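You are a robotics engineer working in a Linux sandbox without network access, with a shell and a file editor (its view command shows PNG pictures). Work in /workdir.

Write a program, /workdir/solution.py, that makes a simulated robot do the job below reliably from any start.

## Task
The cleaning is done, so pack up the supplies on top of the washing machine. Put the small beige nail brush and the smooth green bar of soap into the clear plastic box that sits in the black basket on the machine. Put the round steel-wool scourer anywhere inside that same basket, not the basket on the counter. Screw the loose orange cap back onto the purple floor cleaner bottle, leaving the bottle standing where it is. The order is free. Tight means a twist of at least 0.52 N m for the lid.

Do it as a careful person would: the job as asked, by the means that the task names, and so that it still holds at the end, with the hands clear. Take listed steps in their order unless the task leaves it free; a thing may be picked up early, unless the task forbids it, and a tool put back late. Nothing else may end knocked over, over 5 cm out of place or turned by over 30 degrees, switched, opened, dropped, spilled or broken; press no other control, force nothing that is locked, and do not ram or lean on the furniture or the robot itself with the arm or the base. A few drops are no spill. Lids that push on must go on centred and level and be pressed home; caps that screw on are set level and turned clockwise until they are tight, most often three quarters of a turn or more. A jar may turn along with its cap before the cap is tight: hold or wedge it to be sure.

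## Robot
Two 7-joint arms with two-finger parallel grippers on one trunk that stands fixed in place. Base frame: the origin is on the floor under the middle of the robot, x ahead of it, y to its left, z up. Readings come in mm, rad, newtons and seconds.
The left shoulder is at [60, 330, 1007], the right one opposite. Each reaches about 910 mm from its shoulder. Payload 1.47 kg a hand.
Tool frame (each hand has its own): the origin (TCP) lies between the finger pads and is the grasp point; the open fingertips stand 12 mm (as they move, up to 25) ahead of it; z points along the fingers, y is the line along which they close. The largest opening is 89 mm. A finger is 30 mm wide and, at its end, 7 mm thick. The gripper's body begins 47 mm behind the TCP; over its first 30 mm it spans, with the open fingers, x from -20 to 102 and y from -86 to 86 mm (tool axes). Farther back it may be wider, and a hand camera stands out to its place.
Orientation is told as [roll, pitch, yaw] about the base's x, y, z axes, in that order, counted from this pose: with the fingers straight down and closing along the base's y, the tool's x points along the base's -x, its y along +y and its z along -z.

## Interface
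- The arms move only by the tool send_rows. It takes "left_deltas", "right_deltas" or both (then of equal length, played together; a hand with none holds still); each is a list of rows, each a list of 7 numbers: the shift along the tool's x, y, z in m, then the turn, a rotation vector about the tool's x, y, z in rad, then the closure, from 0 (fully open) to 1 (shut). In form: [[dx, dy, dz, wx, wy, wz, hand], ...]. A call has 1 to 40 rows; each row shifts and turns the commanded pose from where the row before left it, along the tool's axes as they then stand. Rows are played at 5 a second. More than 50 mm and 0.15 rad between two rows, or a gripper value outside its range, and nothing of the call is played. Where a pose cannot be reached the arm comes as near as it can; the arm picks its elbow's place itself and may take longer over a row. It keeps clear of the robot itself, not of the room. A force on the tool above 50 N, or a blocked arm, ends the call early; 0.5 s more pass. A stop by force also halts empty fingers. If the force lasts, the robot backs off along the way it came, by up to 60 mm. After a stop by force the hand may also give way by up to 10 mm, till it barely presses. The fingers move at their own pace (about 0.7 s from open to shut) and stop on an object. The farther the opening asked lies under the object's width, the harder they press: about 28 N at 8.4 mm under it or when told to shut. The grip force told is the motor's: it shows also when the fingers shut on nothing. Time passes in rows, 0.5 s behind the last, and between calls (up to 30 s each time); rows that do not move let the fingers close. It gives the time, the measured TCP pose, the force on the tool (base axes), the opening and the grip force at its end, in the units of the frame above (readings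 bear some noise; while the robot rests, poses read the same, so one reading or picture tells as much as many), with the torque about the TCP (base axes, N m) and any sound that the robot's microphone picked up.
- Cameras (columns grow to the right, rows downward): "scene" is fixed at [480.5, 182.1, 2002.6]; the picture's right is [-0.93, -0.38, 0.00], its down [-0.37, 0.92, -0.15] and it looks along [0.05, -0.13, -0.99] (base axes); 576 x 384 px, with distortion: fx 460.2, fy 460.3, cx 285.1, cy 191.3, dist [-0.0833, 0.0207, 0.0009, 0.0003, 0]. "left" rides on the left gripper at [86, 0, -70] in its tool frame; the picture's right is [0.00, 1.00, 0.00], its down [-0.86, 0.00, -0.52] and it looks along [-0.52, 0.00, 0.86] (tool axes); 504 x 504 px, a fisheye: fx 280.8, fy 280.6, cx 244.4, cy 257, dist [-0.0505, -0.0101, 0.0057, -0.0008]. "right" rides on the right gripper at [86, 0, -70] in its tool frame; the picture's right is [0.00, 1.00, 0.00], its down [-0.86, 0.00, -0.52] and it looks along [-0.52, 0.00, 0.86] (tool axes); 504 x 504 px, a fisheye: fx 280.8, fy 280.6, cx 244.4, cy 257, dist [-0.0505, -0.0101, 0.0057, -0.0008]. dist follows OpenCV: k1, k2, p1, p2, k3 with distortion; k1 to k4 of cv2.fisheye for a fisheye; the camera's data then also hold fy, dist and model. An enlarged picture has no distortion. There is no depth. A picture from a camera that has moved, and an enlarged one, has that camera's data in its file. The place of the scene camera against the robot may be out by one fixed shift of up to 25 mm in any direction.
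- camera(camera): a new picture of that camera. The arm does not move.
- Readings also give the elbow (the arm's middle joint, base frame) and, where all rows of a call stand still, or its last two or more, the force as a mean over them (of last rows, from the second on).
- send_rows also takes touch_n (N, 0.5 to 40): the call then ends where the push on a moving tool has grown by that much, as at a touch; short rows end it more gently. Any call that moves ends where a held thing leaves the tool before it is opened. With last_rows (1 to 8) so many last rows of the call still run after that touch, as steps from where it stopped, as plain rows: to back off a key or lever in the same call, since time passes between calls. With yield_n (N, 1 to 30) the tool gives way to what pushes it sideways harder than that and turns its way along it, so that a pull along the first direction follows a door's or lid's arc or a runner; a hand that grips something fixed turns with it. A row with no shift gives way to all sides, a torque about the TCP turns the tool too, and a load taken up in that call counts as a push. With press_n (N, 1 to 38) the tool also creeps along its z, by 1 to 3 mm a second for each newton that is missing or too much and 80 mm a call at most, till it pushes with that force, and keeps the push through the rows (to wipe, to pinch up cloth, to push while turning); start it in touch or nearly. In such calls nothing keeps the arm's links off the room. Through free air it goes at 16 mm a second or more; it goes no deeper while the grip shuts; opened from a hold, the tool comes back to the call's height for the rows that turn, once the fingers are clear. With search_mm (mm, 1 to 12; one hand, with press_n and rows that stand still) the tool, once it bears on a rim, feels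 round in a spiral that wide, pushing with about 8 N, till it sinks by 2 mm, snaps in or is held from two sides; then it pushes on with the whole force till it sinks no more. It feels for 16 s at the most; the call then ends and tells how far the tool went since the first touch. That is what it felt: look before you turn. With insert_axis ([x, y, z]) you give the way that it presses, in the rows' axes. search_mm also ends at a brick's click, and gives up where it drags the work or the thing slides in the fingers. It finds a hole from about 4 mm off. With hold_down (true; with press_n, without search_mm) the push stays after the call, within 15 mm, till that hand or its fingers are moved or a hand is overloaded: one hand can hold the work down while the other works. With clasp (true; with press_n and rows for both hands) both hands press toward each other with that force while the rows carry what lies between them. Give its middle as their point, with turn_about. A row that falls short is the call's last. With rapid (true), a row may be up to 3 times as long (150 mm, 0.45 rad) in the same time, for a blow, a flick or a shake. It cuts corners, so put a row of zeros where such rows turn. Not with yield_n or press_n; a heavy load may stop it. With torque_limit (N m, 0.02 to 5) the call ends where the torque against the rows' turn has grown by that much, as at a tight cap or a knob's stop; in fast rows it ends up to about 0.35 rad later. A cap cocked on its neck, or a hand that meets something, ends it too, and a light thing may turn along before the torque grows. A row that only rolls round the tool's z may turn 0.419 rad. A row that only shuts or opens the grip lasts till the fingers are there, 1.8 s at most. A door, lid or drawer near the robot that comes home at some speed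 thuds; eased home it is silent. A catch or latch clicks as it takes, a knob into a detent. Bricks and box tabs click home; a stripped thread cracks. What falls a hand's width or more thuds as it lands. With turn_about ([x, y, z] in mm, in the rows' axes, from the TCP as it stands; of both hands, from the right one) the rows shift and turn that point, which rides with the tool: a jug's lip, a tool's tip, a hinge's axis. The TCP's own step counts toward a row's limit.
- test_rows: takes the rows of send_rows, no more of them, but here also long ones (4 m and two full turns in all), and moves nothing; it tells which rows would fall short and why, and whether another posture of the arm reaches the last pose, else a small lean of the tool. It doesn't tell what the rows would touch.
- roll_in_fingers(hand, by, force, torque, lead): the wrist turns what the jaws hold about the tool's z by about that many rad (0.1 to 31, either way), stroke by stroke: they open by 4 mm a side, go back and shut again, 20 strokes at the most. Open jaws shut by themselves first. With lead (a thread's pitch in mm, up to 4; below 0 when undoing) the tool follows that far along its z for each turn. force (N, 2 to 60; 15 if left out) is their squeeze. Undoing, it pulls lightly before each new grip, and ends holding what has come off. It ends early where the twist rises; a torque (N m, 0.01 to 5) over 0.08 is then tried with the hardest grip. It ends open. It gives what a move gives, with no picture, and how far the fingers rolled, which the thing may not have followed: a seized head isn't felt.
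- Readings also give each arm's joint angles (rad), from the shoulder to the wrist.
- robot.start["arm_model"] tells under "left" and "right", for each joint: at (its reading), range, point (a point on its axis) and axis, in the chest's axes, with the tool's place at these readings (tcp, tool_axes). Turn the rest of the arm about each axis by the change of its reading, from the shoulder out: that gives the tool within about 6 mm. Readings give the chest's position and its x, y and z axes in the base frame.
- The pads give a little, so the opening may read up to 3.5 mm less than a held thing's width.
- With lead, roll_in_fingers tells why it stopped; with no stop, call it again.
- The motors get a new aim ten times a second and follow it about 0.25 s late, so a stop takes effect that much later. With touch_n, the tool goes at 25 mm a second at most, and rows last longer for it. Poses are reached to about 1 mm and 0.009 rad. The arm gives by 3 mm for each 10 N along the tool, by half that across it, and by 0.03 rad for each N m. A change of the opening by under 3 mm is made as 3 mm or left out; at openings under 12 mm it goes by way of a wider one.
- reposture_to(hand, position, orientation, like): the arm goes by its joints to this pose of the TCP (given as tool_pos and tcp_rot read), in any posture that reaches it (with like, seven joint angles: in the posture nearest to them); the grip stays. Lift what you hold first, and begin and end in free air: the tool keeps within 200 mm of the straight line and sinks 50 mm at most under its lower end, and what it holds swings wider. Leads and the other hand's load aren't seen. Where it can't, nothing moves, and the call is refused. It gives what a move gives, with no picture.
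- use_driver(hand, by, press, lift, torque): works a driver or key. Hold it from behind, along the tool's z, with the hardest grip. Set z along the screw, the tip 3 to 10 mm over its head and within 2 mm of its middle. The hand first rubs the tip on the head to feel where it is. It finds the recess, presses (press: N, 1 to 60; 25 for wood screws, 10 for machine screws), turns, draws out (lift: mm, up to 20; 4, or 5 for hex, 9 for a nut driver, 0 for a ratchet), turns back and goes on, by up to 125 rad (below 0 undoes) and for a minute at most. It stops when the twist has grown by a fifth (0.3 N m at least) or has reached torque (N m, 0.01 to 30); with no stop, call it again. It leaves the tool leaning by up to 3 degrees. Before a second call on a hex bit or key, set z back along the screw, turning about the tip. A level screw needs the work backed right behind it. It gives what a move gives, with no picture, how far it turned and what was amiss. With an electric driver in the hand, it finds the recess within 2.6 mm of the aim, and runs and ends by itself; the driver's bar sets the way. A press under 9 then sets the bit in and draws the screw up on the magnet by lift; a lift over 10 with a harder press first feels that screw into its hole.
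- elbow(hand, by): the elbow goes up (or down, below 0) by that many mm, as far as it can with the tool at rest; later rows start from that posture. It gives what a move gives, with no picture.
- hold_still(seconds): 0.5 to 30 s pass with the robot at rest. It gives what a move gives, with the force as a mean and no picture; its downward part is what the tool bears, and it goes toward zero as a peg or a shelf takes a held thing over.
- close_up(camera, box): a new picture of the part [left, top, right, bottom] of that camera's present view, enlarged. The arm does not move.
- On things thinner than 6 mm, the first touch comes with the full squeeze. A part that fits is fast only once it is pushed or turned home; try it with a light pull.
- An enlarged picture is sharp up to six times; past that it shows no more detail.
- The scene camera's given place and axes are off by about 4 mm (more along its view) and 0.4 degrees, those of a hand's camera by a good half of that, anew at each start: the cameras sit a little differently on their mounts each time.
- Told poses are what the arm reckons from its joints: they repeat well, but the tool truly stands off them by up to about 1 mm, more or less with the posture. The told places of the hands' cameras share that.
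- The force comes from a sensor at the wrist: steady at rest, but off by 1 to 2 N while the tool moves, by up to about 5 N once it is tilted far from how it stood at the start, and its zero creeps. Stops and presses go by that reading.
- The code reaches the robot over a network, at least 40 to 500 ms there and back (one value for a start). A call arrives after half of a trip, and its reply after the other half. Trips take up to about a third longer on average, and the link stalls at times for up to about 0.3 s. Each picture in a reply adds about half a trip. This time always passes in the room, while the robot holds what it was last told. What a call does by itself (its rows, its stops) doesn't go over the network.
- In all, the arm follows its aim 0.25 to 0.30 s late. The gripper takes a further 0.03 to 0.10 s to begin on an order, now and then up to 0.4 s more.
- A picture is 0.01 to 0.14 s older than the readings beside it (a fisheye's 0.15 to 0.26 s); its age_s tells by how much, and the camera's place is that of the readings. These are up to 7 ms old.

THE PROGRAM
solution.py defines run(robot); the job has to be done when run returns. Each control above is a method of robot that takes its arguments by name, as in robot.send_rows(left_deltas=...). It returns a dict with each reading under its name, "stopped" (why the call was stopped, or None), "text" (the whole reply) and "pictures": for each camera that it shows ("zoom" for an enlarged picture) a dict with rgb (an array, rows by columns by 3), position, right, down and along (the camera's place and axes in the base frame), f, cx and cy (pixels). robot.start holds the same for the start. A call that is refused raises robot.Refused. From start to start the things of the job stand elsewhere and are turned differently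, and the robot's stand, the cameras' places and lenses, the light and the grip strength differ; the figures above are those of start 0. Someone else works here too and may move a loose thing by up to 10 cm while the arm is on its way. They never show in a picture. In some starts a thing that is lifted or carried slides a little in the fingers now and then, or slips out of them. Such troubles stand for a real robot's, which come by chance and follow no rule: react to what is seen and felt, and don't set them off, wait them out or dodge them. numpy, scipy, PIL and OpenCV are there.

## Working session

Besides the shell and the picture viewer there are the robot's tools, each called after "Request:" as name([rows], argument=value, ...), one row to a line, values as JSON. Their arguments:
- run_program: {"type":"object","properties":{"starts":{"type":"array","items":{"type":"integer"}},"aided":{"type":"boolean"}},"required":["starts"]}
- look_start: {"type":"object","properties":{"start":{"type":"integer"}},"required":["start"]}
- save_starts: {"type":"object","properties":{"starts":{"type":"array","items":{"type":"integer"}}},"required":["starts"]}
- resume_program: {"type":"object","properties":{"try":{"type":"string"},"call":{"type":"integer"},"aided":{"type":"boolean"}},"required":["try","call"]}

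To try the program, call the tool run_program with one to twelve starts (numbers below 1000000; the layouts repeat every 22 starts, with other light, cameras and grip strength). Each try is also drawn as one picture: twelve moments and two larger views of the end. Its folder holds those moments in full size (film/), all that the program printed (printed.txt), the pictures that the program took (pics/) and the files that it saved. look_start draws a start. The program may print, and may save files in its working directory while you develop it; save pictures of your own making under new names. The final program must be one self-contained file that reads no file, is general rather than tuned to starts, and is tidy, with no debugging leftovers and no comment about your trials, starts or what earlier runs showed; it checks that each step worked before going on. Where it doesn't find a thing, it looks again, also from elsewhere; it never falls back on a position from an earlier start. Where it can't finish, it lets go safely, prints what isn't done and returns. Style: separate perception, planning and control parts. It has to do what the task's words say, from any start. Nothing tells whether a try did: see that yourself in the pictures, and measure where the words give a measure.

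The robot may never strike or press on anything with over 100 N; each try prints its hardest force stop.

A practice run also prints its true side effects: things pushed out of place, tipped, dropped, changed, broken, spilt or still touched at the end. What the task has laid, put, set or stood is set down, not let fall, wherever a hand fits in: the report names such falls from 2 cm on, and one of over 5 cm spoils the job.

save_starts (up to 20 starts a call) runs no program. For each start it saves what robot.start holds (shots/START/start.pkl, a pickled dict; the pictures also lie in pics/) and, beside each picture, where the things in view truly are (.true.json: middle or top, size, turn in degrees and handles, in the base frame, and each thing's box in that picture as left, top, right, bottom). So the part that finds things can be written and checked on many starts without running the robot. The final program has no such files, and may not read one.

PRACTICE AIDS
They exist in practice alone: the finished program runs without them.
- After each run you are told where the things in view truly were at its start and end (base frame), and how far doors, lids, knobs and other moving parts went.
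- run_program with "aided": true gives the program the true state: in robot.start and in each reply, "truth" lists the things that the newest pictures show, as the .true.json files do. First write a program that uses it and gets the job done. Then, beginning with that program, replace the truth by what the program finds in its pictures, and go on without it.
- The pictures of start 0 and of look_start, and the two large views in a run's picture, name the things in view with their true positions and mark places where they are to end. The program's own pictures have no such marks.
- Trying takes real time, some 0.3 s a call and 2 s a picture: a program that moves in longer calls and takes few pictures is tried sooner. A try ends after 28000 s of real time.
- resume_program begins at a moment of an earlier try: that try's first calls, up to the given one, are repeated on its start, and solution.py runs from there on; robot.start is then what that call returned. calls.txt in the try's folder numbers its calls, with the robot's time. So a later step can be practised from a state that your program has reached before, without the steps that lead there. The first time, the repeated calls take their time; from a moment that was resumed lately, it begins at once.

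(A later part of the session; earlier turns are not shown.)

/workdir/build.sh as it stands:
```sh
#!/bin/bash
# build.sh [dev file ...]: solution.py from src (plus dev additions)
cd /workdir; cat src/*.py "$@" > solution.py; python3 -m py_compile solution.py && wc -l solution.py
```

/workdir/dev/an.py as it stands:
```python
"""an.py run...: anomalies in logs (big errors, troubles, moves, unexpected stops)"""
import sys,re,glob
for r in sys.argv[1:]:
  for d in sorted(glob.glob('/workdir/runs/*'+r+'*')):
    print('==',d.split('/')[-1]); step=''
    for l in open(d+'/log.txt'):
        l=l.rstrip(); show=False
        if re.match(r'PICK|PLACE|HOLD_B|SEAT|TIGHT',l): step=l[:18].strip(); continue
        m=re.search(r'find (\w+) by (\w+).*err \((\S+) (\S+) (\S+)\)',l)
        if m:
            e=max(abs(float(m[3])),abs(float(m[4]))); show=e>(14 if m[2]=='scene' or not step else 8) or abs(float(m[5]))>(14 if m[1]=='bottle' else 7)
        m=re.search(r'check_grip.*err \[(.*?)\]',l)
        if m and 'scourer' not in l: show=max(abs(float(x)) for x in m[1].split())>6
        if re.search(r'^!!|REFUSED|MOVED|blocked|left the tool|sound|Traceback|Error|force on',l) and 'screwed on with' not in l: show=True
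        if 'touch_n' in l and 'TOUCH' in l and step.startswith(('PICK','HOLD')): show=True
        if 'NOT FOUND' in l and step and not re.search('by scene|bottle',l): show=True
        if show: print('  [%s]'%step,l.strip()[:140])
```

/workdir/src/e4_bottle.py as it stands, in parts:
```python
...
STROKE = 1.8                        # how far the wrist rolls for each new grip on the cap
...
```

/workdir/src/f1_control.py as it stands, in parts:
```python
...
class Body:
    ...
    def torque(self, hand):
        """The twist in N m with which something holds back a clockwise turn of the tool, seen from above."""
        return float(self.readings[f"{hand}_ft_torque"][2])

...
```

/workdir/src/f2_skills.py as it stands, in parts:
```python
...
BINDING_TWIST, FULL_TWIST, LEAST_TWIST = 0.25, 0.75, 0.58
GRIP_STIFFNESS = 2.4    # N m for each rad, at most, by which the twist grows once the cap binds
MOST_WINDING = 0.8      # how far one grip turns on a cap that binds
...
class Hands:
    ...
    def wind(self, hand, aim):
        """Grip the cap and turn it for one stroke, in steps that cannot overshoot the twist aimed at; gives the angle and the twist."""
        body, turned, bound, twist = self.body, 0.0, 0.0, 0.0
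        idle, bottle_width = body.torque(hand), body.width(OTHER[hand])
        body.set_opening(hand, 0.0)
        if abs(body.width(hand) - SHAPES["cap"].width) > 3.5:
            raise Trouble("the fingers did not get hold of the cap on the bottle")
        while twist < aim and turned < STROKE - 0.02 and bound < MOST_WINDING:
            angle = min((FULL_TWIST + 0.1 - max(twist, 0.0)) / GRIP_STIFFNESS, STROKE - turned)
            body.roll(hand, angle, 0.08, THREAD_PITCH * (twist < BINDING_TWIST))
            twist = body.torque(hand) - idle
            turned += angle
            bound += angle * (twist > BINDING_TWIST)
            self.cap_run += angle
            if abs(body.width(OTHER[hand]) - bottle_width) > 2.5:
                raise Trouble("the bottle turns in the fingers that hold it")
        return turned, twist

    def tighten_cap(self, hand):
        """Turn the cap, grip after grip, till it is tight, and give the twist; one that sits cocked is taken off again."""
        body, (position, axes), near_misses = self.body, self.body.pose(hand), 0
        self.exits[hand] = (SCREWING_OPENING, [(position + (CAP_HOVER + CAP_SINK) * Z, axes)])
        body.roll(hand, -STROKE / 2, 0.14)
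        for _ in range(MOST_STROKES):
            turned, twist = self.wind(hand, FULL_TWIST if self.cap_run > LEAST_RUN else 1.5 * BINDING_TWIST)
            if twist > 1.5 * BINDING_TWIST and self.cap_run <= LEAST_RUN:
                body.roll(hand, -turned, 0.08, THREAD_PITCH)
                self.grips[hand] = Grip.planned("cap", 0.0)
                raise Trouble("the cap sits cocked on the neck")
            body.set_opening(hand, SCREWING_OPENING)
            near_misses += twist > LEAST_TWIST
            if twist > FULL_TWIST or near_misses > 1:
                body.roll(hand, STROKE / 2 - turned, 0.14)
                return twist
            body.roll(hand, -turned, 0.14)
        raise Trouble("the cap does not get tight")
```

Request:
run_program(starts=[101,104,106], aided=true)

```text
start 101: the program ran to its end; ended at 247 s after 159 calls; force stops 0; side effects: none; picture: runs/019_start101/film.png
truly, at the start (base frame, mm): nail brush middle [690.0, -210.0, 867.0], turned 90.0 degrees; clear box top [739.0, 241.0, 858.0], turned 108.0 degrees; bar of soap middle [439.0, -211.0, 867.0], turned 92.0 degrees; steel scourer middle [410.0, -33.0, 867.0], turned 0.0 degrees; spare basket middle [762.0, 247.0, 923.0], turned 108.0 degrees; cleaner bottle middle [394.0, 190.0, 975.0], turned 0.0 degrees; washer power button middle [388.0, -102.0, 850.0], slid to -0.0 (shut 0.0, open 2.0); washer start button middle [407.0, -137.0, 850.0], slid to -0.0 (shut 0.0, open 2.0); lid middle [400.0, 60.0, 862.0], turned 0.0 degrees
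truly, at the end (base frame, mm): nail brush middle [749.0, 205.0, 875.0], turned 154.0 degrees; bar of soap middle [732.0, 283.0, 873.0], turned -133.0 degrees; steel scourer middle [728.0, 265.0, 904.0], turned -144.0 degrees; spare basket middle [762.0, 247.0, 923.0], turned 108.0 degrees; cleaner bottle middle [394.0, 188.0, 974.0], turned 5.0 degrees; lid middle [394.0, 188.0, 1090.0], turned -169.0 degrees
truly, parts that move: washer power button slides from 0 (shut) to 2 (open) mm: -0 at the start, -0 to -0 on the way, -0 at the end; washer start button slides from 0 (shut) to 2 (open) mm: -0 at the start, -0 to -0 on the way, -0 at the end; washing machine lid turns from 0 (shut) to 98 (open) degrees: -0 at the start, -0 to -0 on the way, -0 at the end; first louvre pane turns from 0 (shut) to 55 (open) degrees: 0 at the start, 0 to 0 on the way, 0 at the end
The cap is screwed on with 0.76 N m.
All is packed, and the cap is tight.
calls 159 time 247.4

start 104: the program ran to its end; ended at 306 s after 175 calls; force stops 0; side effects: none; picture: runs/019_start104/film.png
truly, at the start (base frame, mm): nail brush middle [740.0, -210.0, 867.0], turned 90.0 degrees; clear box top [760.0, 127.0, 858.0], turned -47.0 degrees; bar of soap middle [489.0, -212.0, 867.0], turned 92.0 degrees; steel scourer middle [450.0, -72.0, 869.0], turned -81.0 degrees; spare basket middle [741.0, 112.0, 923.0], turned -47.0 degrees; cleaner bottle middle [444.0, 190.0, 975.0], turned 0.0 degrees
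truly, at the end (base frame, mm): nail brush middle [787.0, 99.0, 875.0], turned -176.0 degrees; bar of soap middle [735.0, 154.0, 873.0], turned -137.0 degrees; steel scourer middle [749.0, 145.0, 903.0], turned 110.0 degrees; spare basket middle [741.0, 112.0, 923.0], turned -47.0 degrees; cleaner bottle middle [444.0, 191.0, 974.0], turned 4.0 degrees; lid middle [444.0, 191.0, 1090.0], turned 161.0 degrees; first louvre pane middle [225.0, 588.0, 1424.0], turned to 0.0 degrees (shut 0.0, open 55.0)
truly, parts that move: washer power button slides from 0 (shut) to 2 (open) mm: -0 at the start, -0 to -0 on the way, -0 at the end; washer start button slides from 0 (shut) to 2 (open) mm: -0 at the start, -0 to -0 on the way, -0 at the end; washing machine lid turns from 0 (shut) to 98 (open) degrees: -0 at the start, -0 to -0 on the way, -0 at the end; washer water valve turns from 0 (shut) to 90 (open) degrees: -0 at the start, -0 to -0 on the way, -0 at the end; first louvre pane turns from 0 (shut) to 55 (open) degrees: 0 at the start, 0 to 0 on the way, 0 at the end
The cap is screwed on with 0.81 N m.
All is packed, and the cap is tight.
calls 175 time 305.5

start 106: the program ran to its end; ended at 277 s after 195 calls; force stops 0; side effects: none; picture: runs/019_start106/film.png
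truly, at the start (base frame, mm): nail brush middle [790.0, -160.0, 867.0], turned 90.0 degrees; clear box top [790.0, 186.0, 858.0], turned 47.0 degrees; bar of soap middle [539.0, -161.0, 868.0], turned 92.0 degrees; steel scourer middle [504.0, -11.0, 867.0], turned 104.0 degrees; spare basket middle [806.0, 168.0, 923.0], turned 47.0 degrees; cleaner bottle middle [512.0, 271.0, 974.0], turned -94.0 degrees; lid middle [500.0, 110.0, 862.0], turned 0.0 degrees
truly, at the end (base frame, mm): nail brush middle [756.0, 153.0, 875.0], turned -180.0 degrees; clear box top [788.0, 183.0, 858.0], turned 47.0 degrees; bar of soap middle [816.0, 213.0, 873.0], turned 169.0 degrees; steel scourer middle [807.0, 198.0, 903.0], turned 30.0 degrees; spare basket middle [806.0, 168.0, 923.0], turned 47.0 degrees; cleaner bottle middle [512.0, 270.0, 974.0], turned -96.0 degrees; lid middle [512.0, 270.0, 1090.0], turned -140.0 degrees; first louvre pane middle [275.0, 638.0, 1424.0], turned to 0.0 degrees (shut 0.0, open 55.0); second louvre pane middle [275.0, 638.0, 1492.0], turned to 0.0 degrees (shut 0.0, open 55.0); laundry soap block middle [422.0, 681.0, 1382.0], turned 3.0 degrees
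truly, parts that move: washer power button slides from 0 (shut) to 2 (open) mm: -0 at the start, -0 to -0 on the way, -0 at the end; washer start button slides from 0 (shut) to 2 (open) mm: -0 at the start, -0 to -0 on the way, -0 at the end; washing machine lid turns from 0 (shut) to 98 (open) degrees: -0 at the start, -0 to -0 on the way, -0 at the end; first louvre pane turns from 0 (shut) to 55 (open) degrees: 0 at the start, 0 to 0 on the way, 0 at the end; second louvre pane turns from 0 (shut) to 55 (open) degrees: 0 at the start, 0 to 0 on the way, 0 at the end; louvre lever turns from 0 (shut) to 55 (open) degrees: 0 at the start, 0 to 0 on the way, 0 at the end
The cap is screwed on with 1.08 N m.
All is packed, and the cap is tight.
calls 195 time 277.2
```

```bash
cd /workdir && python3 dev/an.py 019_ && awk '/^TIGHTEN/{f=1} /^PICK|^REST/{f=0} f' runs/019_start106/log.txt | cut -c1-130 | tail -22; grep -A12 "^HOLD_B" runs/019_start106/log.txt | head -0; for r in 101 104 106; do awk '/^HOLD_B/{f=1} /^SEAT/{f=0} f' runs/019_start$r/log.txt | tail -1 | cut -c1-130; done
```

```text
== 019_start101
  [PICK left brush -3] ** MOVED brush [ 690. -210.  867.] [ 682. -211.  867.] 90.0 89.0 0
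  [PLACE left] !! All is packed, and the cap is tight.
== 019_start104
  [HOLD_BOTTLE left] find bottle by right #34 (456 191 177) err (12 1 -3) tilt 2 z 975
  [PLACE left] !! All is packed, and the cap is tight.
== 019_start106
  [PICK left brush -1] ** MOVED brush [637. -98. 871.] [718. -59. 867.] 120.0 105.0 0
  [PLACE left] !! All is packed, and the cap is tight.
  #66 t83 send_r l  [ 510.5  269.5 1109.8] w 58.0 0.0 F [0.3, 0.2, 0.7] 0.0 
  #67 t86 send_r l  [ 510.5  269.8 1110. ] w 58.0 0.1 F [-0.3, 0.2, 0.5] 0.0 
  #68 t88 send_r l  [ 510.5  269.7 1110.4] w 39.2 27.7 F [2.3, -0.9, 2.9] 0.02 
  #69 t90 send_r l  [ 510.7  269.5 1110.1] w 39.2 27.5 F [1.7, -0.6, 0.6] 0.03 
  #70 t91 send_r l  [ 511.   269.6 1109.9] w 39.2 27.7 F [1.7, -0.1, 0.3] 0.21 
  #71 t92 send_r l  [ 511.2  270.  1109.7] w 39.2 27.3 F [0.7, -0.6, 0.2] 0.75 
    wind 0.96 0.75 
  #72 t94 send_r l  [ 510.4  270.2 1109.8] w 58.0 0.0 F [0.3, 0.1, -0.1] 0.0 
  #73 t96 send_r l  [ 510.3  269.8 1109.7] w 58.0 0.0 F [0.4, 0.1, 0.0] 0.0 
  #74 t97 send_r l  [ 511.2  269.4 1110.3] w 39.2 28.1 F [1.3, 0.1, 0.6] 0.01 
  #75 t98 send_r l  [ 511.3  269.9 1110.1] w 39.2 27.5 F [2.5, -0.5, 0.4] 1.08 
    wind 0.35 1.08 
  #76 t100 send_r l  [ 511.3  269.9 1110.1] w 58.4 0.1 F [0.0, 0.2, 0.0] 0.0 
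  #77 t101 send_r l  [ 511.3  269.8 1110.2] w 58.4 0.0 F [0.1, 0.6, 0.1] 0.0 
!! The cap is screwed on with 1.08 N m.
  #78 t102 send_r l  [ 511.2  269.9 1110.1] w 58.4 0.0 F [0.3, 0.7, 0.3] 0.0 
  #79 t104 send_r l  [ 510.1  270.3 1164. ] w 58.4 0.0 F [0.2, 0.2, 0.5] 0.0 
  #80 t106 send_r r  [510.4 257.  984.5] w 84.0 0.1 F [-0.3, -0.1, -0.5] -0.04 
  #81 t108 send_r r  [505.9 178.9 985.1] w 84.0 0.1 F [0.1, 0.2, -0.5] 0.02 
    find box by scene #82 (787 181 47) err (-3 -5 0) tilt None z 858 
    find bottle by scene #82 NOT FOUND 
    plan_grip soap left -10 1.5s
  #38 t50 send_r r  [383.6 186.8 985.8] w 61.6 27.4 F [-2.8, -0.4, 0.1] -0.01 
  #39 t56 send_r r  [435.3 187.4 983.9] w 62.6 26.9 F [-0.2, -0.4, 0.7] 0.02 
  #41 t46 send_r r  [509.9 257.  984.5] w 60.1 27.3 F [-1.1, -0.2, -0.4] -0.11 
```

View /workdir/runs/019_start106/film.png

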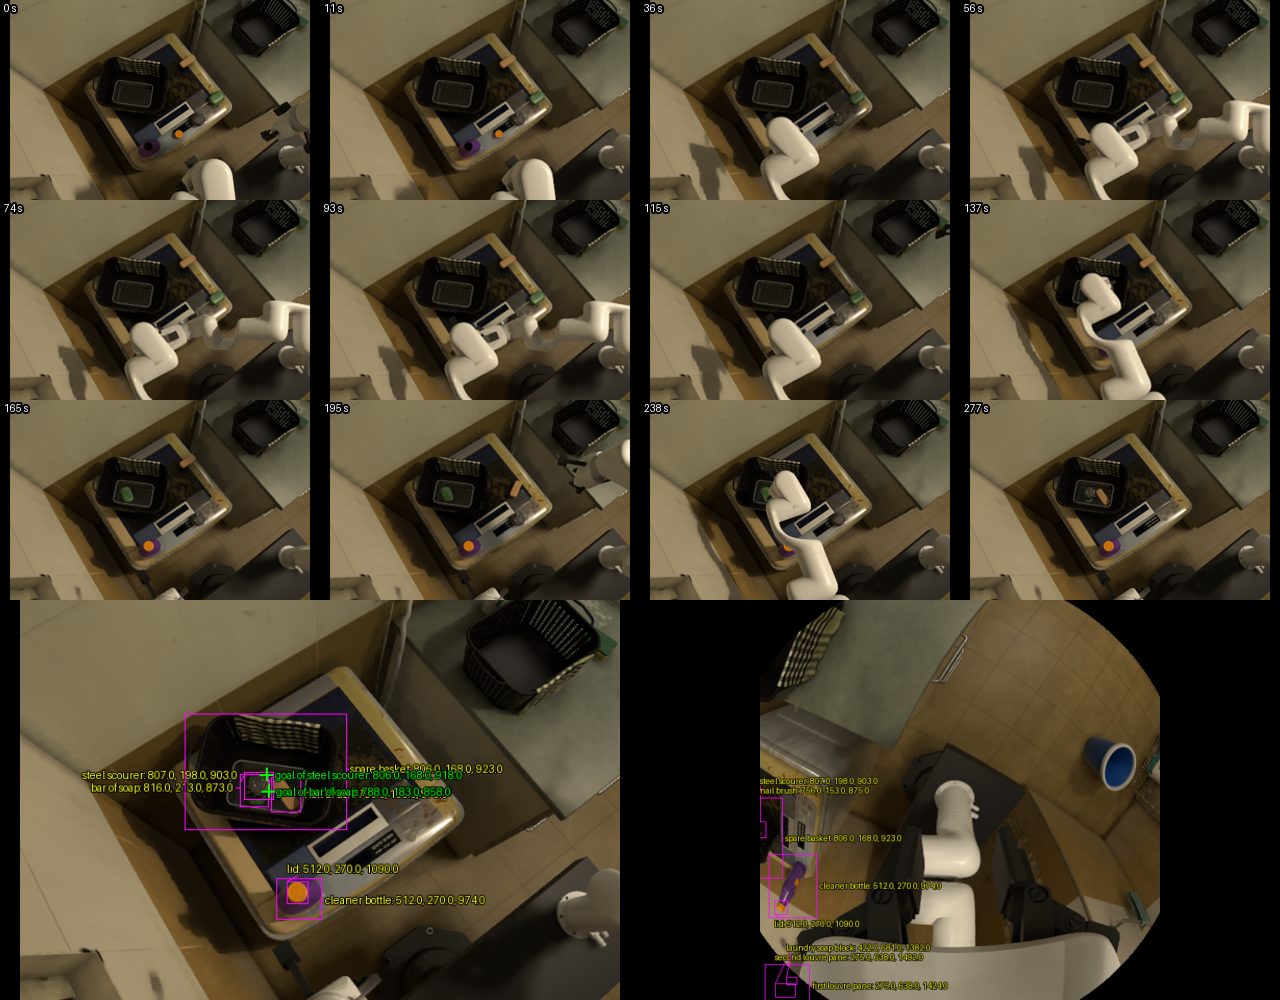

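```bash
cd /workdir && cat > dev/ed.py <<'EOF'
def sub(f,a,b):
    f='/workdir/src/'+f; s=open(f).read(); assert s.count(a)==1,(f,a[:50],s.count(a)); open(f,'w').write(s.replace(a,b))
def between(f,a,b,new):
    f='/workdir/src/'+f; s=open(f).read(); i=s.index(a); j=s.index(b,i) if b else len(s); open(f,'w').write(s[:i]+new+s[j:])
EOF
cd dev && python3 - <<'EOF'
from ed import *
f='f2_skills.py'
sub(f,'''body, turned, bound, twist = self.body, 0.0, 0.0, 0.0
''','''body, turned, bound, twist, stiffness = self.body, 0.0, 0.0, 0.0, GRIP_STIFFNESS
''')
sub(f,'''max(twist, 0.0)) / GRIP_STIFFNESS, STROKE - turned)''','''max(twist, 0.0)) / stiffness, 0.12 + 2 * turned, STROKE - turned)''')
sub(f,'''            twist = body.torque(hand) - idle
''','''            before, twist = twist, body.torque(hand) - idle
            stiffness = max(stiffness, (twist - before) / angle)
''')
sub(f,'if twist > FULL_TWIST or near_misses','if twist >= FULL_TWIST or near_misses')
sub(f,'# N m for each rad, at most, by which','# N m for each rad by which')
EOF
cd .. && ./build.sh dev/log.py
```

```text
2028 solution.py
```

Request:
run_program(starts=[110,111,112,113,114,115,116,117,118,119,120,121], aided=true)

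```text
start 110: the program ran to its end; ended at 268 s after 172 calls; force stops 0; side effects: none; picture: runs/020_start110/film.png
truly, at the start (base frame, mm): nail brush middle [690.0, -160.0, 867.0], turned 90.0 degrees; clear box top [668.0, 173.0, 858.0], turned 167.0 degrees; bar of soap middle [439.0, -161.0, 868.0], turned 92.0 degrees; steel scourer middle [397.0, -1.0, 867.0], turned 67.0 degrees; spare basket middle [676.0, 195.0, 923.0], turned 167.0 degrees; cleaner bottle middle [400.0, 200.0, 974.0], turned -89.0 degrees; washer power button middle [388.0, -52.0, 850.0], slid to -0.0 (shut 0.0, open 2.0); washer start button middle [407.0, -87.0, 850.0], slid to -0.0 (shut 0.0, open 2.0); lid middle [400.0, 110.0, 862.0], turned 0.0 degrees
truly, at the end (base frame, mm): nail brush middle [710.0, 163.0, 875.0], turned 107.0 degrees; bar of soap middle [632.0, 182.0, 873.0], turned 76.0 degrees; steel scourer middle [651.0, 176.0, 902.0], turned -121.0 degrees; spare basket middle [676.0, 195.0, 923.0], turned 167.0 degrees; cleaner bottle middle [399.0, 200.0, 974.0], turned -89.0 degrees; lid middle [399.0, 200.0, 1090.0], turned -172.0 degrees
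truly, parts that move: washer power button slides from 0 (shut) to 2 (open) mm: -0 at the start, -0 to -0 on the way, -0 at the end; washer start button slides from 0 (shut) to 2 (open) mm: -0 at the start, -0 to -0 on the way, -0 at the end; washing machine lid turns from 0 (shut) to 98 (open) degrees: -0 at the start, -0 to -0 on the way, -0 at the end; first louvre pane turns from 0 (shut) to 55 (open) degrees: 0 at the start, 0 to 0 on the way, 0 at the end
The cap is screwed on with 0.86 N m.
Trouble: stopped in row 5 (left hand): the held thing left the tool; the commanded pose is now the measured one
All is packed, and the cap is tight.
calls 172 time 268.3

start 111: the program ran to its end; ended at 279 s after 181 calls; force stops 0; side effects: none; picture: runs/020_start111/film.png
truly, at the start (base frame, mm): nail brush middle [690.0, -210.0, 867.0], turned 90.0 degrees; clear box top [713.0, 96.0, 858.0], turned -143.0 degrees; bar of soap middle [439.0, -212.0, 867.0], turned 92.0 degrees; steel scourer middle [388.0, -30.0, 867.0], turned 33.0 degrees; spare basket middle [700.0, 116.0, 923.0], turned -143.0 degrees; cleaner bottle middle [394.0, 190.0, 975.0], turned 0.0 degrees; washer start button middle [407.0, -137.0, 850.0], slid to -0.0 (shut 0.0, open 2.0); washer power button middle [388.0, -102.0, 850.0], slid to -0.0 (shut 0.0, open 2.0); lid middle [400.0, 60.0, 862.0], turned 0.0 degrees
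truly, at the end (base frame, mm): nail brush middle [744.0, 115.0, 875.0], turned 170.0 degrees; bar of soap middle [681.0, 71.0, 873.0], turned 128.0 degrees; steel scourer middle [692.0, 80.0, 905.0], turned 173.0 degrees; spare basket middle [700.0, 116.0, 923.0], turned -143.0 degrees; cleaner bottle middle [395.0, 188.0, 974.0], turned 4.0 degrees; lid middle [395.0, 188.0, 1090.0], turned 144.0 degrees
truly, parts that move: washer start button slides from 0 (shut) to 2 (open) mm: -0 at the start, -0 to -0 on the way, -0 at the end; washer power button slides from 0 (shut) to 2 (open) mm: -0 at the start, -0 to -0 on the way, -0 at the end; washing machine lid turns from 0 (shut) to 98 (open) degrees: -0 at the start, -0 to -0 on the way, -0 at the end
Trouble: the right arm finds no way
The cap is screwed on with 0.75 N m.
All is packed, and the cap is tight.
calls 181 time 279.4

start 112: the program ran to its end; ended at 390 s after 283 calls; force stops 0; side effects: none; picture: runs/020_start112/film.png
truly, at the start (base frame, mm): nail brush middle [740.0, -210.0, 867.0], turned 90.0 degrees; clear box top [756.0, 128.0, 858.0], turned -38.0 degrees; bar of soap middle [489.0, -211.0, 868.0], turned 92.0 degrees; steel scourer middle [460.0, -33.0, 867.0], turned 0.0 degrees; spare basket middle [740.0, 110.0, 923.0], turned -38.0 degrees; cleaner bottle middle [452.0, 157.0, 974.0], turned -95.0 degrees; checked cloth middle [543.0, -659.0, 933.0], its own corners [[548.0, -564.0, 861.0], [535.0, -758.0, 858.0], [561.0, -757.0, 894.0], [568.0, -554.0, 896.0]], 15% lying open; lid middle [450.0, 60.0, 862.0], turned 0.0 degrees; cleaning basket middle [665.0, -670.0, 923.0], turned -90.0 degrees; spare checked cloth middle [657.0, 21.0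, 933.0], its own corners [[572.0, 82.0, 861.0], [731.0, -41.0, 859.0], [747.0, -24.0, 894.0], [591.0, 106.0, 895.0]], 17% lying open
truly, at the end (base frame, mm): nail brush middle [740.0, -210.0, 867.0], turned 90.0 degrees; bar of soap middle [727.0, 151.0, 873.0], turned -128.0 degrees; steel scourer middle [742.0, 141.0, 902.0], turned -150.0 degrees; spare basket middle [740.0, 110.0, 923.0], turned -38.0 degrees; cleaner bottle middle [451.0, 157.0, 974.0], turned -95.0 degrees; first louvre pane middle [225.0, 588.0, 1424.0], turned to 0.0 degrees (shut 0.0, open 55.0); laundry soap block middle [372.0, 631.0, 1382.0], turned 3.0 degrees; second louvre pane middle [225.0, 588.0, 1492.0], turned to 0.0 degrees (shut 0.0, open 55.0); louvre lever middle [216.0, 587.0, 1559.0], turned to 0.0 degrees (shut 0.0, open 55.0)
truly, parts that move: washer power button slides from 0 (shut) to 2 (open) mm: -0 at the start, -0 to -0 on the way, -0 at the end; washer start button slides from 0 (shut) to 2 (open) mm: -0 at the start, -0 to -0 on the way, -0 at the end; washing machine lid turns from 0 (shut) to 98 (open) degrees: -0 at the start, -0 to -0 on the way, -0 at the end; first louvre pane turns from 0 (shut) to 55 (open) degrees: 0 at the start, 0 to 0 on the way, 0 at the end; second louvre pane turns from 0 (shut) to 55 (open) degrees: 0 at the start, 0 to 0 on the way, 0 at the end; louvre lever turns from 0 (shut) to 55 (open) degrees: 0 at the start, 0 to 0 on the way, 0 at the end
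Trouble: the fingers did not get hold of the cap on the bottle
Trouble: the cap is no longer on the bottle
Trouble: the cap cannot be found
Trouble: the cap cannot be found
Trouble: the cap cannot be found
Trouble: the fingers met something on their way down to the brush
Trouble: the fingers met something on their way down to the brush
Trouble: the fingers met something on their way down to the brush
Trouble: the fingers met something on their way down to the brush
Trouble: the fingers met something on their way down to the brush
Trouble: stopped in row 6 (left hand): the held thing left the tool; the commanded pose is now the measured one
Not done: the cap is not screwed tight on the bottle; the nail brush is not in the box
calls 283 time 389.5

start 113: the program ran to its end; ended at 312 s after 192 calls; force stops 0; side effects: none; picture: runs/020_start113/film.png
truly, at the start (base frame, mm): nail brush middle [690.0, -210.0, 867.0], turned 90.0 degrees; clear box top [716.0, 118.0, 858.0], turned -66.0 degrees; bar of soap middle [439.0, -211.0, 868.0], turned 92.0 degrees; steel scourer middle [392.0, -47.0, 867.0], turned -151.0 degrees; spare basket middle [693.0, 110.0, 923.0], turned -66.0 degrees; cleaner bottle middle [409.0, 175.0, 974.0], turned -112.0 degrees; lid middle [400.0, 60.0, 862.0], turned 0.0 degrees; spare checked cloth middle [577.0, 71.0, 933.0], its own corners [[532.0, 165.0, 861.0], [613.0, -18.0, 859.0], [635.0, -12.0, 893.0], [560.0, 177.0, 895.0]], 16% lying open; washer power button middle [388.0, -102.0, 850.0], slid to -0.0 (shut 0.0, open 2.0)
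truly, at the end (base frame, mm): nail brush middle [732.0, 80.0, 875.0], turned -171.0 degrees; clear box top [715.0, 119.0, 858.0], turned -66.0 degrees; bar of soap middle [699.0, 151.0, 873.0], turned -157.0 degrees; steel scourer middle [713.0, 126.0, 901.0], turned 22.0 degrees; spare basket middle [693.0, 110.0, 923.0], turned -66.0 degrees; cleaner bottle middle [409.0, 175.0, 974.0], turned -112.0 degrees; lid middle [409.0, 175.0, 1090.0], turned 115.0 degrees; first louvre pane middle [175.0, 588.0, 1424.0], turned to 0.0 degrees (shut 0.0, open 55.0); second louvre pane middle [175.0, 588.0, 1492.0], turned to 0.0 degrees (shut 0.0, open 55.0)
truly, parts that move: washer power button slides from 0 (shut) to 2 (open) mm: -0 at the start, -0 to -0 on the way, -0 at the end; washer start button slides from 0 (shut) to 2 (open) mm: -0 at the start, -0 to -0 on the way, -0 at the end; washing machine lid turns from 0 (shut) to 98 (open) degrees: -0 at the start, -0 to -0 on the way, -0 at the end; first louvre pane turns from 0 (shut) to 55 (open) degrees: 0 at the start, 0 to 0 on the way, 0 at the end; second louvre pane turns from 0 (shut) to 55 (open) degrees: 0 at the start, 0 to 0 on the way, 0 at the end; washer water valve turns from 0 (shut) to 90 (open) degrees: -0 at the start, -0 to -0 on the way, -0 at the end
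The cap is screwed on with 0.78 N m.
Trouble: the left arm finds no way
All is packed, and the cap is tight.
calls 190 time 312.1

start 114: the program ran to its end; ended at 271 s after 173 calls; force stops 0; side effects: none; picture: runs/020_start114/film.png
truly, at the start (base frame, mm): nail brush middle [690.0, -210.0, 867.0], turned 90.0 degrees; clear box top [723.0, 179.0, 858.0], turned -153.0 degrees; bar of soap middle [439.0, -211.0, 868.0], turned 92.0 degrees; steel scourer middle [395.0, -39.0, 867.0], turned 177.0 degrees; spare basket middle [714.0, 201.0, 923.0], turned -153.0 degrees; cleaner bottle middle [396.0, 153.0, 974.0], turned 106.0 degrees; lid middle [400.0, 60.0, 862.0], turned 0.0 degrees; washer power button middle [388.0, -102.0, 850.0], slid to -0.0 (shut 0.0, open 2.0); washer start button middle [407.0, -137.0, 850.0], slid to -0.0 (shut 0.0, open 2.0); spare checked cloth middle [668.0, 314.0, 933.0], its own corners [[759.0, 365.0, 861.0], [581.0, 273.0, 859.0], [589.0, 251.0, 893.0], [773.0, 338.0, 895.0]], 17% lying open
truly, at the end (base frame, mm): nail brush middle [746.0, 192.0, 875.0], turned 116.0 degrees; bar of soap middle [689.0, 162.0, 873.0], turned 117.0 degrees; steel scourer middle [706.0, 168.0, 905.0], turned -35.0 degrees; spare basket middle [714.0, 201.0, 923.0], turned -153.0 degrees; cleaner bottle middle [398.0, 153.0, 974.0], turned 106.0 degrees; lid middle [398.0, 153.0, 1090.0], turned 158.0 degrees; laundry soap block middle [322.0, 631.0, 1382.0], turned 3.0 degrees; first louvre pane middle [175.0, 588.0, 1424.0], turned to 0.0 degrees (shut 0.0, open 55.0); old coir scourer middle [75.0, 534.0, 1364.0]; second louvre pane middle [175.0, 588.0, 1492.0], turned to 0.0 degrees (shut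 0.0, open 55.0); louvre lever middle [166.0, 587.0, 1559.0], turned to 0.0 degrees (shut 0.0, open 55.0)
truly, parts that move: washer power button slides from 0 (shut) to 2 (open) mm: -0 at the start, -0 to -0 on the way, -0 at the end; washer start button slides from 0 (shut) to 2 (open) mm: -0 at the start, -0 to -0 on the way, -0 at the end; washing machine lid turns from 0 (shut) to 98 (open) degrees: -0 at the start, -0 to -0 on the way, -0 at the end; glass spray trigger turns from 0 (shut) to 20 (open) degrees: -0 at the start, -0 to -0 on the way, -0 at the end; washer water valve turns from 0 (shut) to 90 (open) degrees: -0 at the start, -0 to -0 on the way, -0 at the end; first louvre pane turns from 0 (shut) to 55 (open) degrees: 0 at the start, 0 to 0 on the way, 0 at the end; second louvre pane turns from 0 (shut) to 55 (open) degrees: 0 at the start, 0 to 0 on the way, 0 at the end; louvre lever turns from 0 (shut) to 55 (open) degrees: 0 at the start, 0 to 0 on the way, 0 at the end
The cap is screwed on with 0.85 N m.
All is packed, and the cap is tight.
calls 171 time 270.8

start 115: the program ran to its end; ended at 242 s after 151 calls; force stops 0; side effects: none; picture: runs/020_start115/film.png
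truly, at the start (base frame, mm): nail brush middle [790.0, -210.0, 867.0], turned 90.0 degrees; clear box top [764.0, 133.0, 858.0], turned 97.0 degrees; bar of soap middle [539.0, -211.0, 868.0], turned 92.0 degrees; steel scourer middle [496.0, -23.0, 867.0], turned 70.0 degrees; spare basket middle [788.0, 134.0, 923.0], turned 96.0 degrees; cleaner bottle middle [505.0, 158.0, 974.0], turned 82.0 degrees
truly, at the end (base frame, mm): nail brush middle [790.0, -210.0, 867.0], turned 90.0 degrees; bar of soap middle [776.0, 91.0, 873.0], turned 155.0 degrees; steel scourer middle [770.0, 106.0, 904.0], turned -73.0 degrees; spare basket middle [788.0, 134.0, 923.0], turned 96.0 degrees; cleaner bottle middle [505.0, 157.0, 974.0], turned 83.0 degrees; first louvre pane middle [275.0, 588.0, 1424.0], turned to 0.0 degrees (shut 0.0, open 55.0); lid middle [505.0, 157.0, 1090.0], turned 115.0 degrees; second louvre pane middle [275.0, 588.0, 1492.0], turned to 0.0 degrees (shut 0.0, open 55.0)
truly, parts that move: washer power button slides from 0 (shut) to 2 (open) mm: -0 at the start, -0 to -0 on the way, -0 at the end; washer start button slides from 0 (shut) to 2 (open) mm: -0 at the start, -0 to -0 on the way, -0 at the end; washing machine lid turns from 0 (shut) to 98 (open) degrees: -0 at the start, -0 to -0 on the way, -0 at the end; first louvre pane turns from 0 (shut) to 55 (open) degrees: 0 at the start, 0 to 0 on the way, 0 at the end; second louvre pane turns from 0 (shut) to 55 (open) degrees: 0 at the start, 0 to 0 on the way, 0 at the end
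The cap is screwed on with 0.76 N m.
Trouble: neither hand can take the brush
Trouble: neither hand can take the brush
Trouble: neither hand can take the brush
Trouble: neither hand can take the brush
Trouble: neither hand can take the brush
Not done: the nail brush is not in the box
calls 151 time 242.3

start 116: the program ran to its end; ended at 309 s after 141 calls; force stops 0; side effects: floor cleaner/cap is still touched; picture: runs/020_start116/film.png
truly, at the start (base frame, mm): nail brush middle [740.0, -210.0, 867.0], turned 90.0 degrees; clear box top [761.0, 117.0, 858.0], turned 177.0 degrees; bar of soap middle [489.0, -211.0, 868.0], turned 92.0 degrees; steel scourer middle [451.0, -44.0, 867.0], turned -179.0 degrees; spare basket middle [764.0, 141.0, 923.0], turned 177.0 degrees; cleaner bottle middle [448.0, 151.0, 974.0], turned -71.0 degrees; lid middle [450.0, 60.0, 862.0], turned 0.0 degrees
truly, at the end (base frame, mm): nail brush middle [740.0, -210.0, 867.0], turned 90.0 degrees; clear box top [761.0, 117.0, 858.0], turned 177.0 degrees; bar of soap middle [489.0, -211.0, 868.0], turned 92.0 degrees; steel scourer middle [451.0, -44.0, 867.0], turned -179.0 degrees; spare basket middle [764.0, 141.0, 923.0], turned 177.0 degrees; cleaner bottle middle [448.0, 152.0, 974.0], turned -75.0 degrees; lid middle [602.0, -74.0, 1053.0], turned 107.0 degrees; washer power button middle [438.0, -102.0, 850.0], slid to -0.0 (shut 0.0, open 2.0); washer start button middle [457.0, -137.0, 850.0], slid to -0.0 (shut 0.0, open 2.0); washing machine lid middle [702.0, 29.0, 843.0], turned to -0.0 degrees (shut 0.0, open 98.0); clear plastic box middle [761.0, 117.0, 887.0], turned 177.0 degrees; spare checked cloth middle [782.0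, 262.0, 933.0], its own corners [[886.0, 260.0, 861.0], [686.0, 271.0, 859.0], [682.0, 248.0, 894.0], [884.0, 229.0, 895.0]], 17% lying open
truly, parts that move: washer power button slides from 0 (shut) to 2 (open) mm: -0 at the start, -0 to -0 on the way, -0 at the end; washer start button slides from 0 (shut) to 2 (open) mm: -0 at the start, -0 to -0 on the way, -0 at the end; washing machine lid turns from 0 (shut) to 98 (open) degrees: -0 at the start, -0 to -0 on the way, -0 at the end
Trouble: the cap does not go onto the neck
Trouble: the left arm finds no way
Trouble: the left arm finds no way
Trouble: the left arm finds no way
Trouble: the left arm finds no way
Trouble: the left arm finds no way
Trouble: the left arm finds no way
Trouble: the left arm finds no way
Trouble: the left arm finds no way
Trouble: the left arm finds no way
Trouble: the left arm finds no way
Trouble: the left arm finds no way
Trouble: the left arm finds no way
Trouble: the left arm finds no way
Trouble: the left arm finds no way
Trouble: the left arm finds no way
Trouble: the left arm finds no way
Trouble: the left arm finds no way
Trouble: the left arm finds no way
Trouble: the left arm finds no way
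Trouble: the left arm finds no way
Trouble: the left arm finds no way
Trouble: the left arm finds no way
Trouble: the left arm finds no way
Trouble: the left arm finds no way
Not done: the cap is not screwed tight on the bottle; the soap is not in the box; the nail brush is not in the box; the scourer is not in the basket
calls 141 time 309.4

start 117: the program ran to its end; ended at 275 s after 156 calls; force stops 0; side effects: none; picture: runs/020_start117/film.png
truly, at the start (base frame, mm): nail brush middle [690.0, -210.0, 867.0], turned 90.0 degrees; clear box top [667.0, 106.0, 858.0], turned 139.0 degrees; bar of soap middle [439.0, -211.0, 868.0], turned 92.0 degrees; steel scourer middle [400.0, -31.0, 867.0], turned -40.0 degrees; spare basket middle [684.0, 122.0, 923.0], turned 138.0 degrees; cleaner bottle middle [406.0, 219.0, 974.0], turned 108.0 degrees; lid middle [400.0, 60.0, 862.0], turned 0.0 degrees
truly, at the end (base frame, mm): nail brush middle [638.0, 123.0, 875.0], turned 92.0 degrees; bar of soap middle [697.0, 80.0, 873.0], turned 49.0 degrees; steel scourer middle [686.0, 92.0, 904.0], turned 159.0 degrees; spare basket middle [684.0, 122.0, 923.0], turned 139.0 degrees; cleaner bottle middle [405.0, 219.0, 974.0], turned 109.0 degrees; lid middle [405.0, 219.0, 1090.0], turned 131.0 degrees
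truly, parts that move: washer power button slides from 0 (shut) to 2 (open) mm: -0 at the start, -0 to -0 on the way, -0 at the end; washer start button slides from 0 (shut) to 2 (open) mm: -0 at the start, -0 to -0 on the way, -0 at the end; washing machine lid turns from 0 (shut) to 98 (open) degrees: -0 at the start, -0 to -0 on the way, -0 at the end; first louvre pane turns from 0 (shut) to 55 (open) degrees: 0 at the start, 0 to 0 on the way, 0 at the end; second louvre pane turns from 0 (shut) to 55 (open) degrees: 0 at the start, 0 to 0 on the way, 0 at the end; louvre lever turns from 0 (shut) to 55 (open) degrees: 0 at the start, 0 to 0 on the way, 0 at the end
The cap is screwed on with 0.76 N m.
All is packed, and the cap is tight.
calls 156 time 275.1

start 118: the program ran to its end; ended at 288 s after 191 calls; force stops 0; side effects: none; picture: runs/020_start118/film.png
truly, at the start (base frame, mm): nail brush middle [790.0, -210.0, 867.0], turned 90.0 degrees; clear box top [780.0, 249.0, 858.0], turned 74.0 degrees; bar of soap middle [539.0, -211.0, 867.0], turned 92.0 degrees; steel scourer middle [503.0, -51.0, 867.0], turned -144.0 degrees; spare basket middle [802.0, 240.0, 923.0], turned 74.0 degrees; cleaner bottle middle [494.0, 190.0, 975.0], turned 0.0 degrees; checked cloth middle [593.0, -659.0, 933.0], its own corners [[598.0, -564.0, 861.0], [585.0, -758.0, 858.0], [611.0, -757.0, 894.0], [618.0, -554.0, 896.0]], 15% lying open
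truly, at the end (base frame, mm): nail brush middle [793.0, 286.0, 875.0], turned -151.0 degrees; bar of soap middle [771.0, 206.0, 873.0], turned 135.0 degrees; steel scourer middle [774.0, 224.0, 903.0], turned 170.0 degrees; spare basket middle [802.0, 240.0, 923.0], turned 74.0 degrees; cleaner bottle middle [496.0, 190.0, 974.0], turned 0.0 degrees; lid middle [496.0, 190.0, 1090.0], turned 177.0 degrees; first louvre pane middle [275.0, 588.0, 1424.0], turned to 0.0 degrees (shut 0.0, open 55.0); laundry soap block middle [422.0, 631.0, 1382.0], turned 3.0 degrees
truly, parts that move: washer power button slides from 0 (shut) to 2 (open) mm: -0 at the start, -0 to -0 on the way, -0 at the end; washer start button slides from 0 (shut) to 2 (open) mm: -0 at the start, -0 to -0 on the way, -0 at the end; washing machine lid turns from 0 (shut) to 98 (open) degrees: -0 at the start, -0 to -0 on the way, -0 at the end; first louvre pane turns from 0 (shut) to 55 (open) degrees: 0 at the start, 0 to 0 on the way, 0 at the end
The cap is screwed on with 0.78 N m.
All is packed, and the cap is tight.
calls 191 time 288.1

start 119: the program ran to its end; ended at 522 s after 460 calls; force stops 0; side effects: none; picture: runs/020_start119/film.png
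truly, at the start (base frame, mm): nail brush middle [790.0, -210.0, 867.0], turned 90.0 degrees; clear box top [807.0, 105.0, 858.0], turned -145.0 degrees; bar of soap middle [539.0, -212.0, 867.0], turned 92.0 degrees; steel scourer middle [501.0, -39.0, 867.0], turned -106.0 degrees; spare basket middle [795.0, 126.0, 923.0], turned -145.0 degrees; cleaner bottle middle [494.0, 190.0, 975.0], turned 0.0 degrees; washer power button middle [488.0, -102.0, 850.0], slid to -0.0 (shut 0.0, open 2.0); washer start button middle [507.0, -137.0, 850.0], slid to -0.0 (shut 0.0, open 2.0); lid middle [500.0, 60.0, 862.0], turned 0.0 degrees
truly, at the end (base frame, mm): nail brush middle [767.0, 77.0, 875.0], turned -40.0 degrees; bar of soap middle [638.0, -145.0, 869.0], turned 149.0 degrees; steel scourer middle [795.0, 101.0, 891.0], turned 140.0 degrees; spare basket middle [795.0, 126.0, 923.0], turned -145.0 degrees; cleaner bottle middle [494.0, 190.0, 974.0], turned -1.0 degrees; lid middle [494.0, 190.0, 1090.0], turned -170.0 degrees; first louvre pane middle [275.0, 588.0, 1424.0], turned to 0.0 degrees (shut 0.0, open 55.0); laundry soap block middle [422.0, 631.0, 1382.0], turned 3.0 degrees
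truly, parts that move: washer power button slides from 0 (shut) to 2 (open) mm: -0 at the start, -0 to -0 on the way, -0 at the end; washer start button slides from 0 (shut) to 2 (open) mm: -0 at the start, -0 to -0 on the way, -0 at the end; washing machine lid turns from 0 (shut) to 98 (open) degrees: -0 at the start, -0 to -0 on the way, -0 at the end; washer water valve turns from 0 (shut) to 90 (open) degrees: -0 at the start, -0 to -0 on the way, -0 at the end; first louvre pane turns from 0 (shut) to 55 (open) degrees: 0 at the start, 0 to 0 on the way, 0 at the end
The cap is screwed on with 0.76 N m.
Trouble: the left arm finds no way
Trouble: the left arm finds no way
Trouble: the left arm finds no way
Trouble: the left arm finds no way
Trouble: the left arm finds no way
Trouble: the scourer is not in the basket
Trouble: the scourer is no longer there
Trouble: the scourer is no longer there
Trouble: the scourer is no longer there
Trouble: the scourer is no longer there
Not done: the soap is not in the box; the scourer is not in the basket
calls 459 time 522.0

start 120: the program ran to its end; ended at 238 s after 110 calls; force stops 0; side effects: floor cleaner/cap is still touched; picture: runs/020_start120/film.png
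truly, at the start (base frame, mm): nail brush middle [690.0, -160.0, 867.0], turned 90.0 degrees; clear box top [680.0, 279.0, 858.0], turned 102.0 degrees; bar of soap middle [439.0, -161.0, 867.0], turned 92.0 degrees; steel scourer middle [400.0, -29.0, 869.0], turned 154.0 degrees; spare basket middle [704.0, 282.0, 923.0], turned 102.0 degrees; cleaner bottle middle [394.0, 241.0, 975.0], turned 0.0 degrees; lid middle [400.0, 110.0, 862.0], turned 0.0 degrees
truly, at the end (base frame, mm): nail brush middle [690.0, -160.0, 867.0], turned 90.0 degrees; clear box top [680.0, 279.0, 858.0], turned 102.0 degrees; bar of soap middle [439.0, -161.0, 867.0], turned 92.0 degrees; steel scourer middle [400.0, -29.0, 869.0], turned 154.0 degrees; spare basket middle [704.0, 282.0, 923.0], turned 102.0 degrees; cleaner bottle middle [394.0, 240.0, 975.0], turned 1.0 degrees; lid middle [395.0, 243.0, 1148.0], turned -30.0 degrees; washer start button middle [407.0, -87.0, 850.0], slid to -0.0 (shut 0.0, open 2.0); clear plastic box middle [680.0, 279.0, 887.0], turned 102.0 degrees; washing machine lid middle [652.0, 79.0, 843.0], turned to -0.0 degrees (shut 0.0, open 98.0)
truly, parts that move: washer power button slides from 0 (shut) to 2 (open) mm: -0 at the start, -0 to -0 on the way, -0 at the end; washer start button slides from 0 (shut) to 2 (open) mm: -0 at the start, -0 to -0 on the way, -0 at the end; washing machine lid turns from 0 (shut) to 98 (open) degrees: -0 at the start, -0 to -0 on the way, -0 at the end
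Trouble: the bottle's mouth is not to be seen
Trouble: the left arm finds no way
Trouble: the left arm finds no way
Trouble: the left arm finds no way
Trouble: the left arm finds no way
Trouble: the left arm finds no way
Trouble: the left arm finds no way
Trouble: the left arm finds no way
Trouble: the left arm finds no way
Trouble: the left arm finds no way
Trouble: the left arm finds no way
Trouble: the left arm finds no way
Trouble: the left arm finds no way
Trouble: the left arm finds no way
Trouble: the left arm finds no way
Trouble: the left arm finds no way
Trouble: the left arm finds no way
Trouble: the left arm finds no way
Trouble: the left arm finds no way
Trouble: the left arm finds no way
Trouble: the left arm finds no way
Trouble: the left arm finds no way
Trouble: the left arm finds no way
Trouble: the left arm finds no way
Trouble: the left arm finds no way
Not done: the cap is not screwed tight on the bottle; the soap is not in the box; the nail brush is not in the box; the scourer is not in the basket
calls 106 time 238.1

start 121: the program ran to its end; ended at 339 s after 224 calls; force stops 0; side effects: none; picture: runs/020_start121/film.png
truly, at the start (base frame, mm): nail brush middle [690.0, -210.0, 867.0], turned 90.0 degrees; clear box top [835.0, 210.0, 858.0], turned -96.0 degrees; bar of soap middle [439.0, -211.0, 868.0], turned 92.0 degrees; steel scourer middle [383.0, -28.0, 867.0], turned 84.0 degrees; spare basket middle [810.0, 215.0, 923.0], turned -96.0 degrees; cleaner bottle middle [394.0, 190.0, 975.0], turned 0.0 degrees; lid middle [400.0, 60.0, 862.0], turned 0.0 degrees; washer power button middle [388.0, -102.0, 850.0], slid to -0.0 (shut 0.0, open 2.0); washer start button middle [407.0, -137.0, 850.0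], slid to -0.0 (shut 0.0, open 2.0); old coir scourer middle [75.0, 534.0, 1364.0]
truly, at the end (base frame, mm): nail brush middle [830.0, 177.0, 875.0], turned -172.0 degrees; clear box top [834.0, 211.0, 858.0], turned -97.0 degrees; bar of soap middle [839.0, 247.0, 873.0], turned 173.0 degrees; steel scourer middle [837.0, 229.0, 902.0], turned -87.0 degrees; spare basket middle [810.0, 215.0, 923.0], turned -96.0 degrees; cleaner bottle middle [395.0, 191.0, 974.0], turned 2.0 degrees; lid middle [395.0, 191.0, 1090.0], turned 153.0 degrees; first louvre pane middle [175.0, 588.0, 1424.0], turned to 0.0 degrees (shut 0.0, open 55.0); second louvre pane middle [175.0, 588.0, 1492.0], turned to 0.0 degrees (shut 0.0, open 55.0)
truly, parts that move: washer power button slides from 0 (shut) to 2 (open) mm: -0 at the start, -0 to -0 on the way, -0 at the end; washer start button slides from 0 (shut) to 2 (open) mm: -0 at the start, -0 to -0 on the way, -0 at the end; washing machine lid turns from 0 (shut) to 98 (open) degrees: -0 at the start, -0 to -0 on the way, -0 at the end; first louvre pane turns from 0 (shut) to 55 (open) degrees: 0 at the start, 0 to 0 on the way, 0 at the end; second louvre pane turns from 0 (shut) to 55 (open) degrees: 0 at the start, 0 to 0 on the way, 0 at the end; washer water valve turns from 0 (shut) to 90 (open) degrees: -0 at the start, -0 to -0 on the way, -0 at the end; glass spray trigger turns from 0 (shut) to 20 (open) degrees: -0 at the start, -0 to -0 on the way, -0 at the end
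The cap is screwed on with 0.78 N m.
Trouble: stopped in row 9 (left hand): the held thing left the tool; the commanded pose is now the measured one
Trouble: stopped (left hand): the held thing left the tool; the commanded pose is now the measured one
All is packed, and the cap is tight.
calls 224 time 338.4
```

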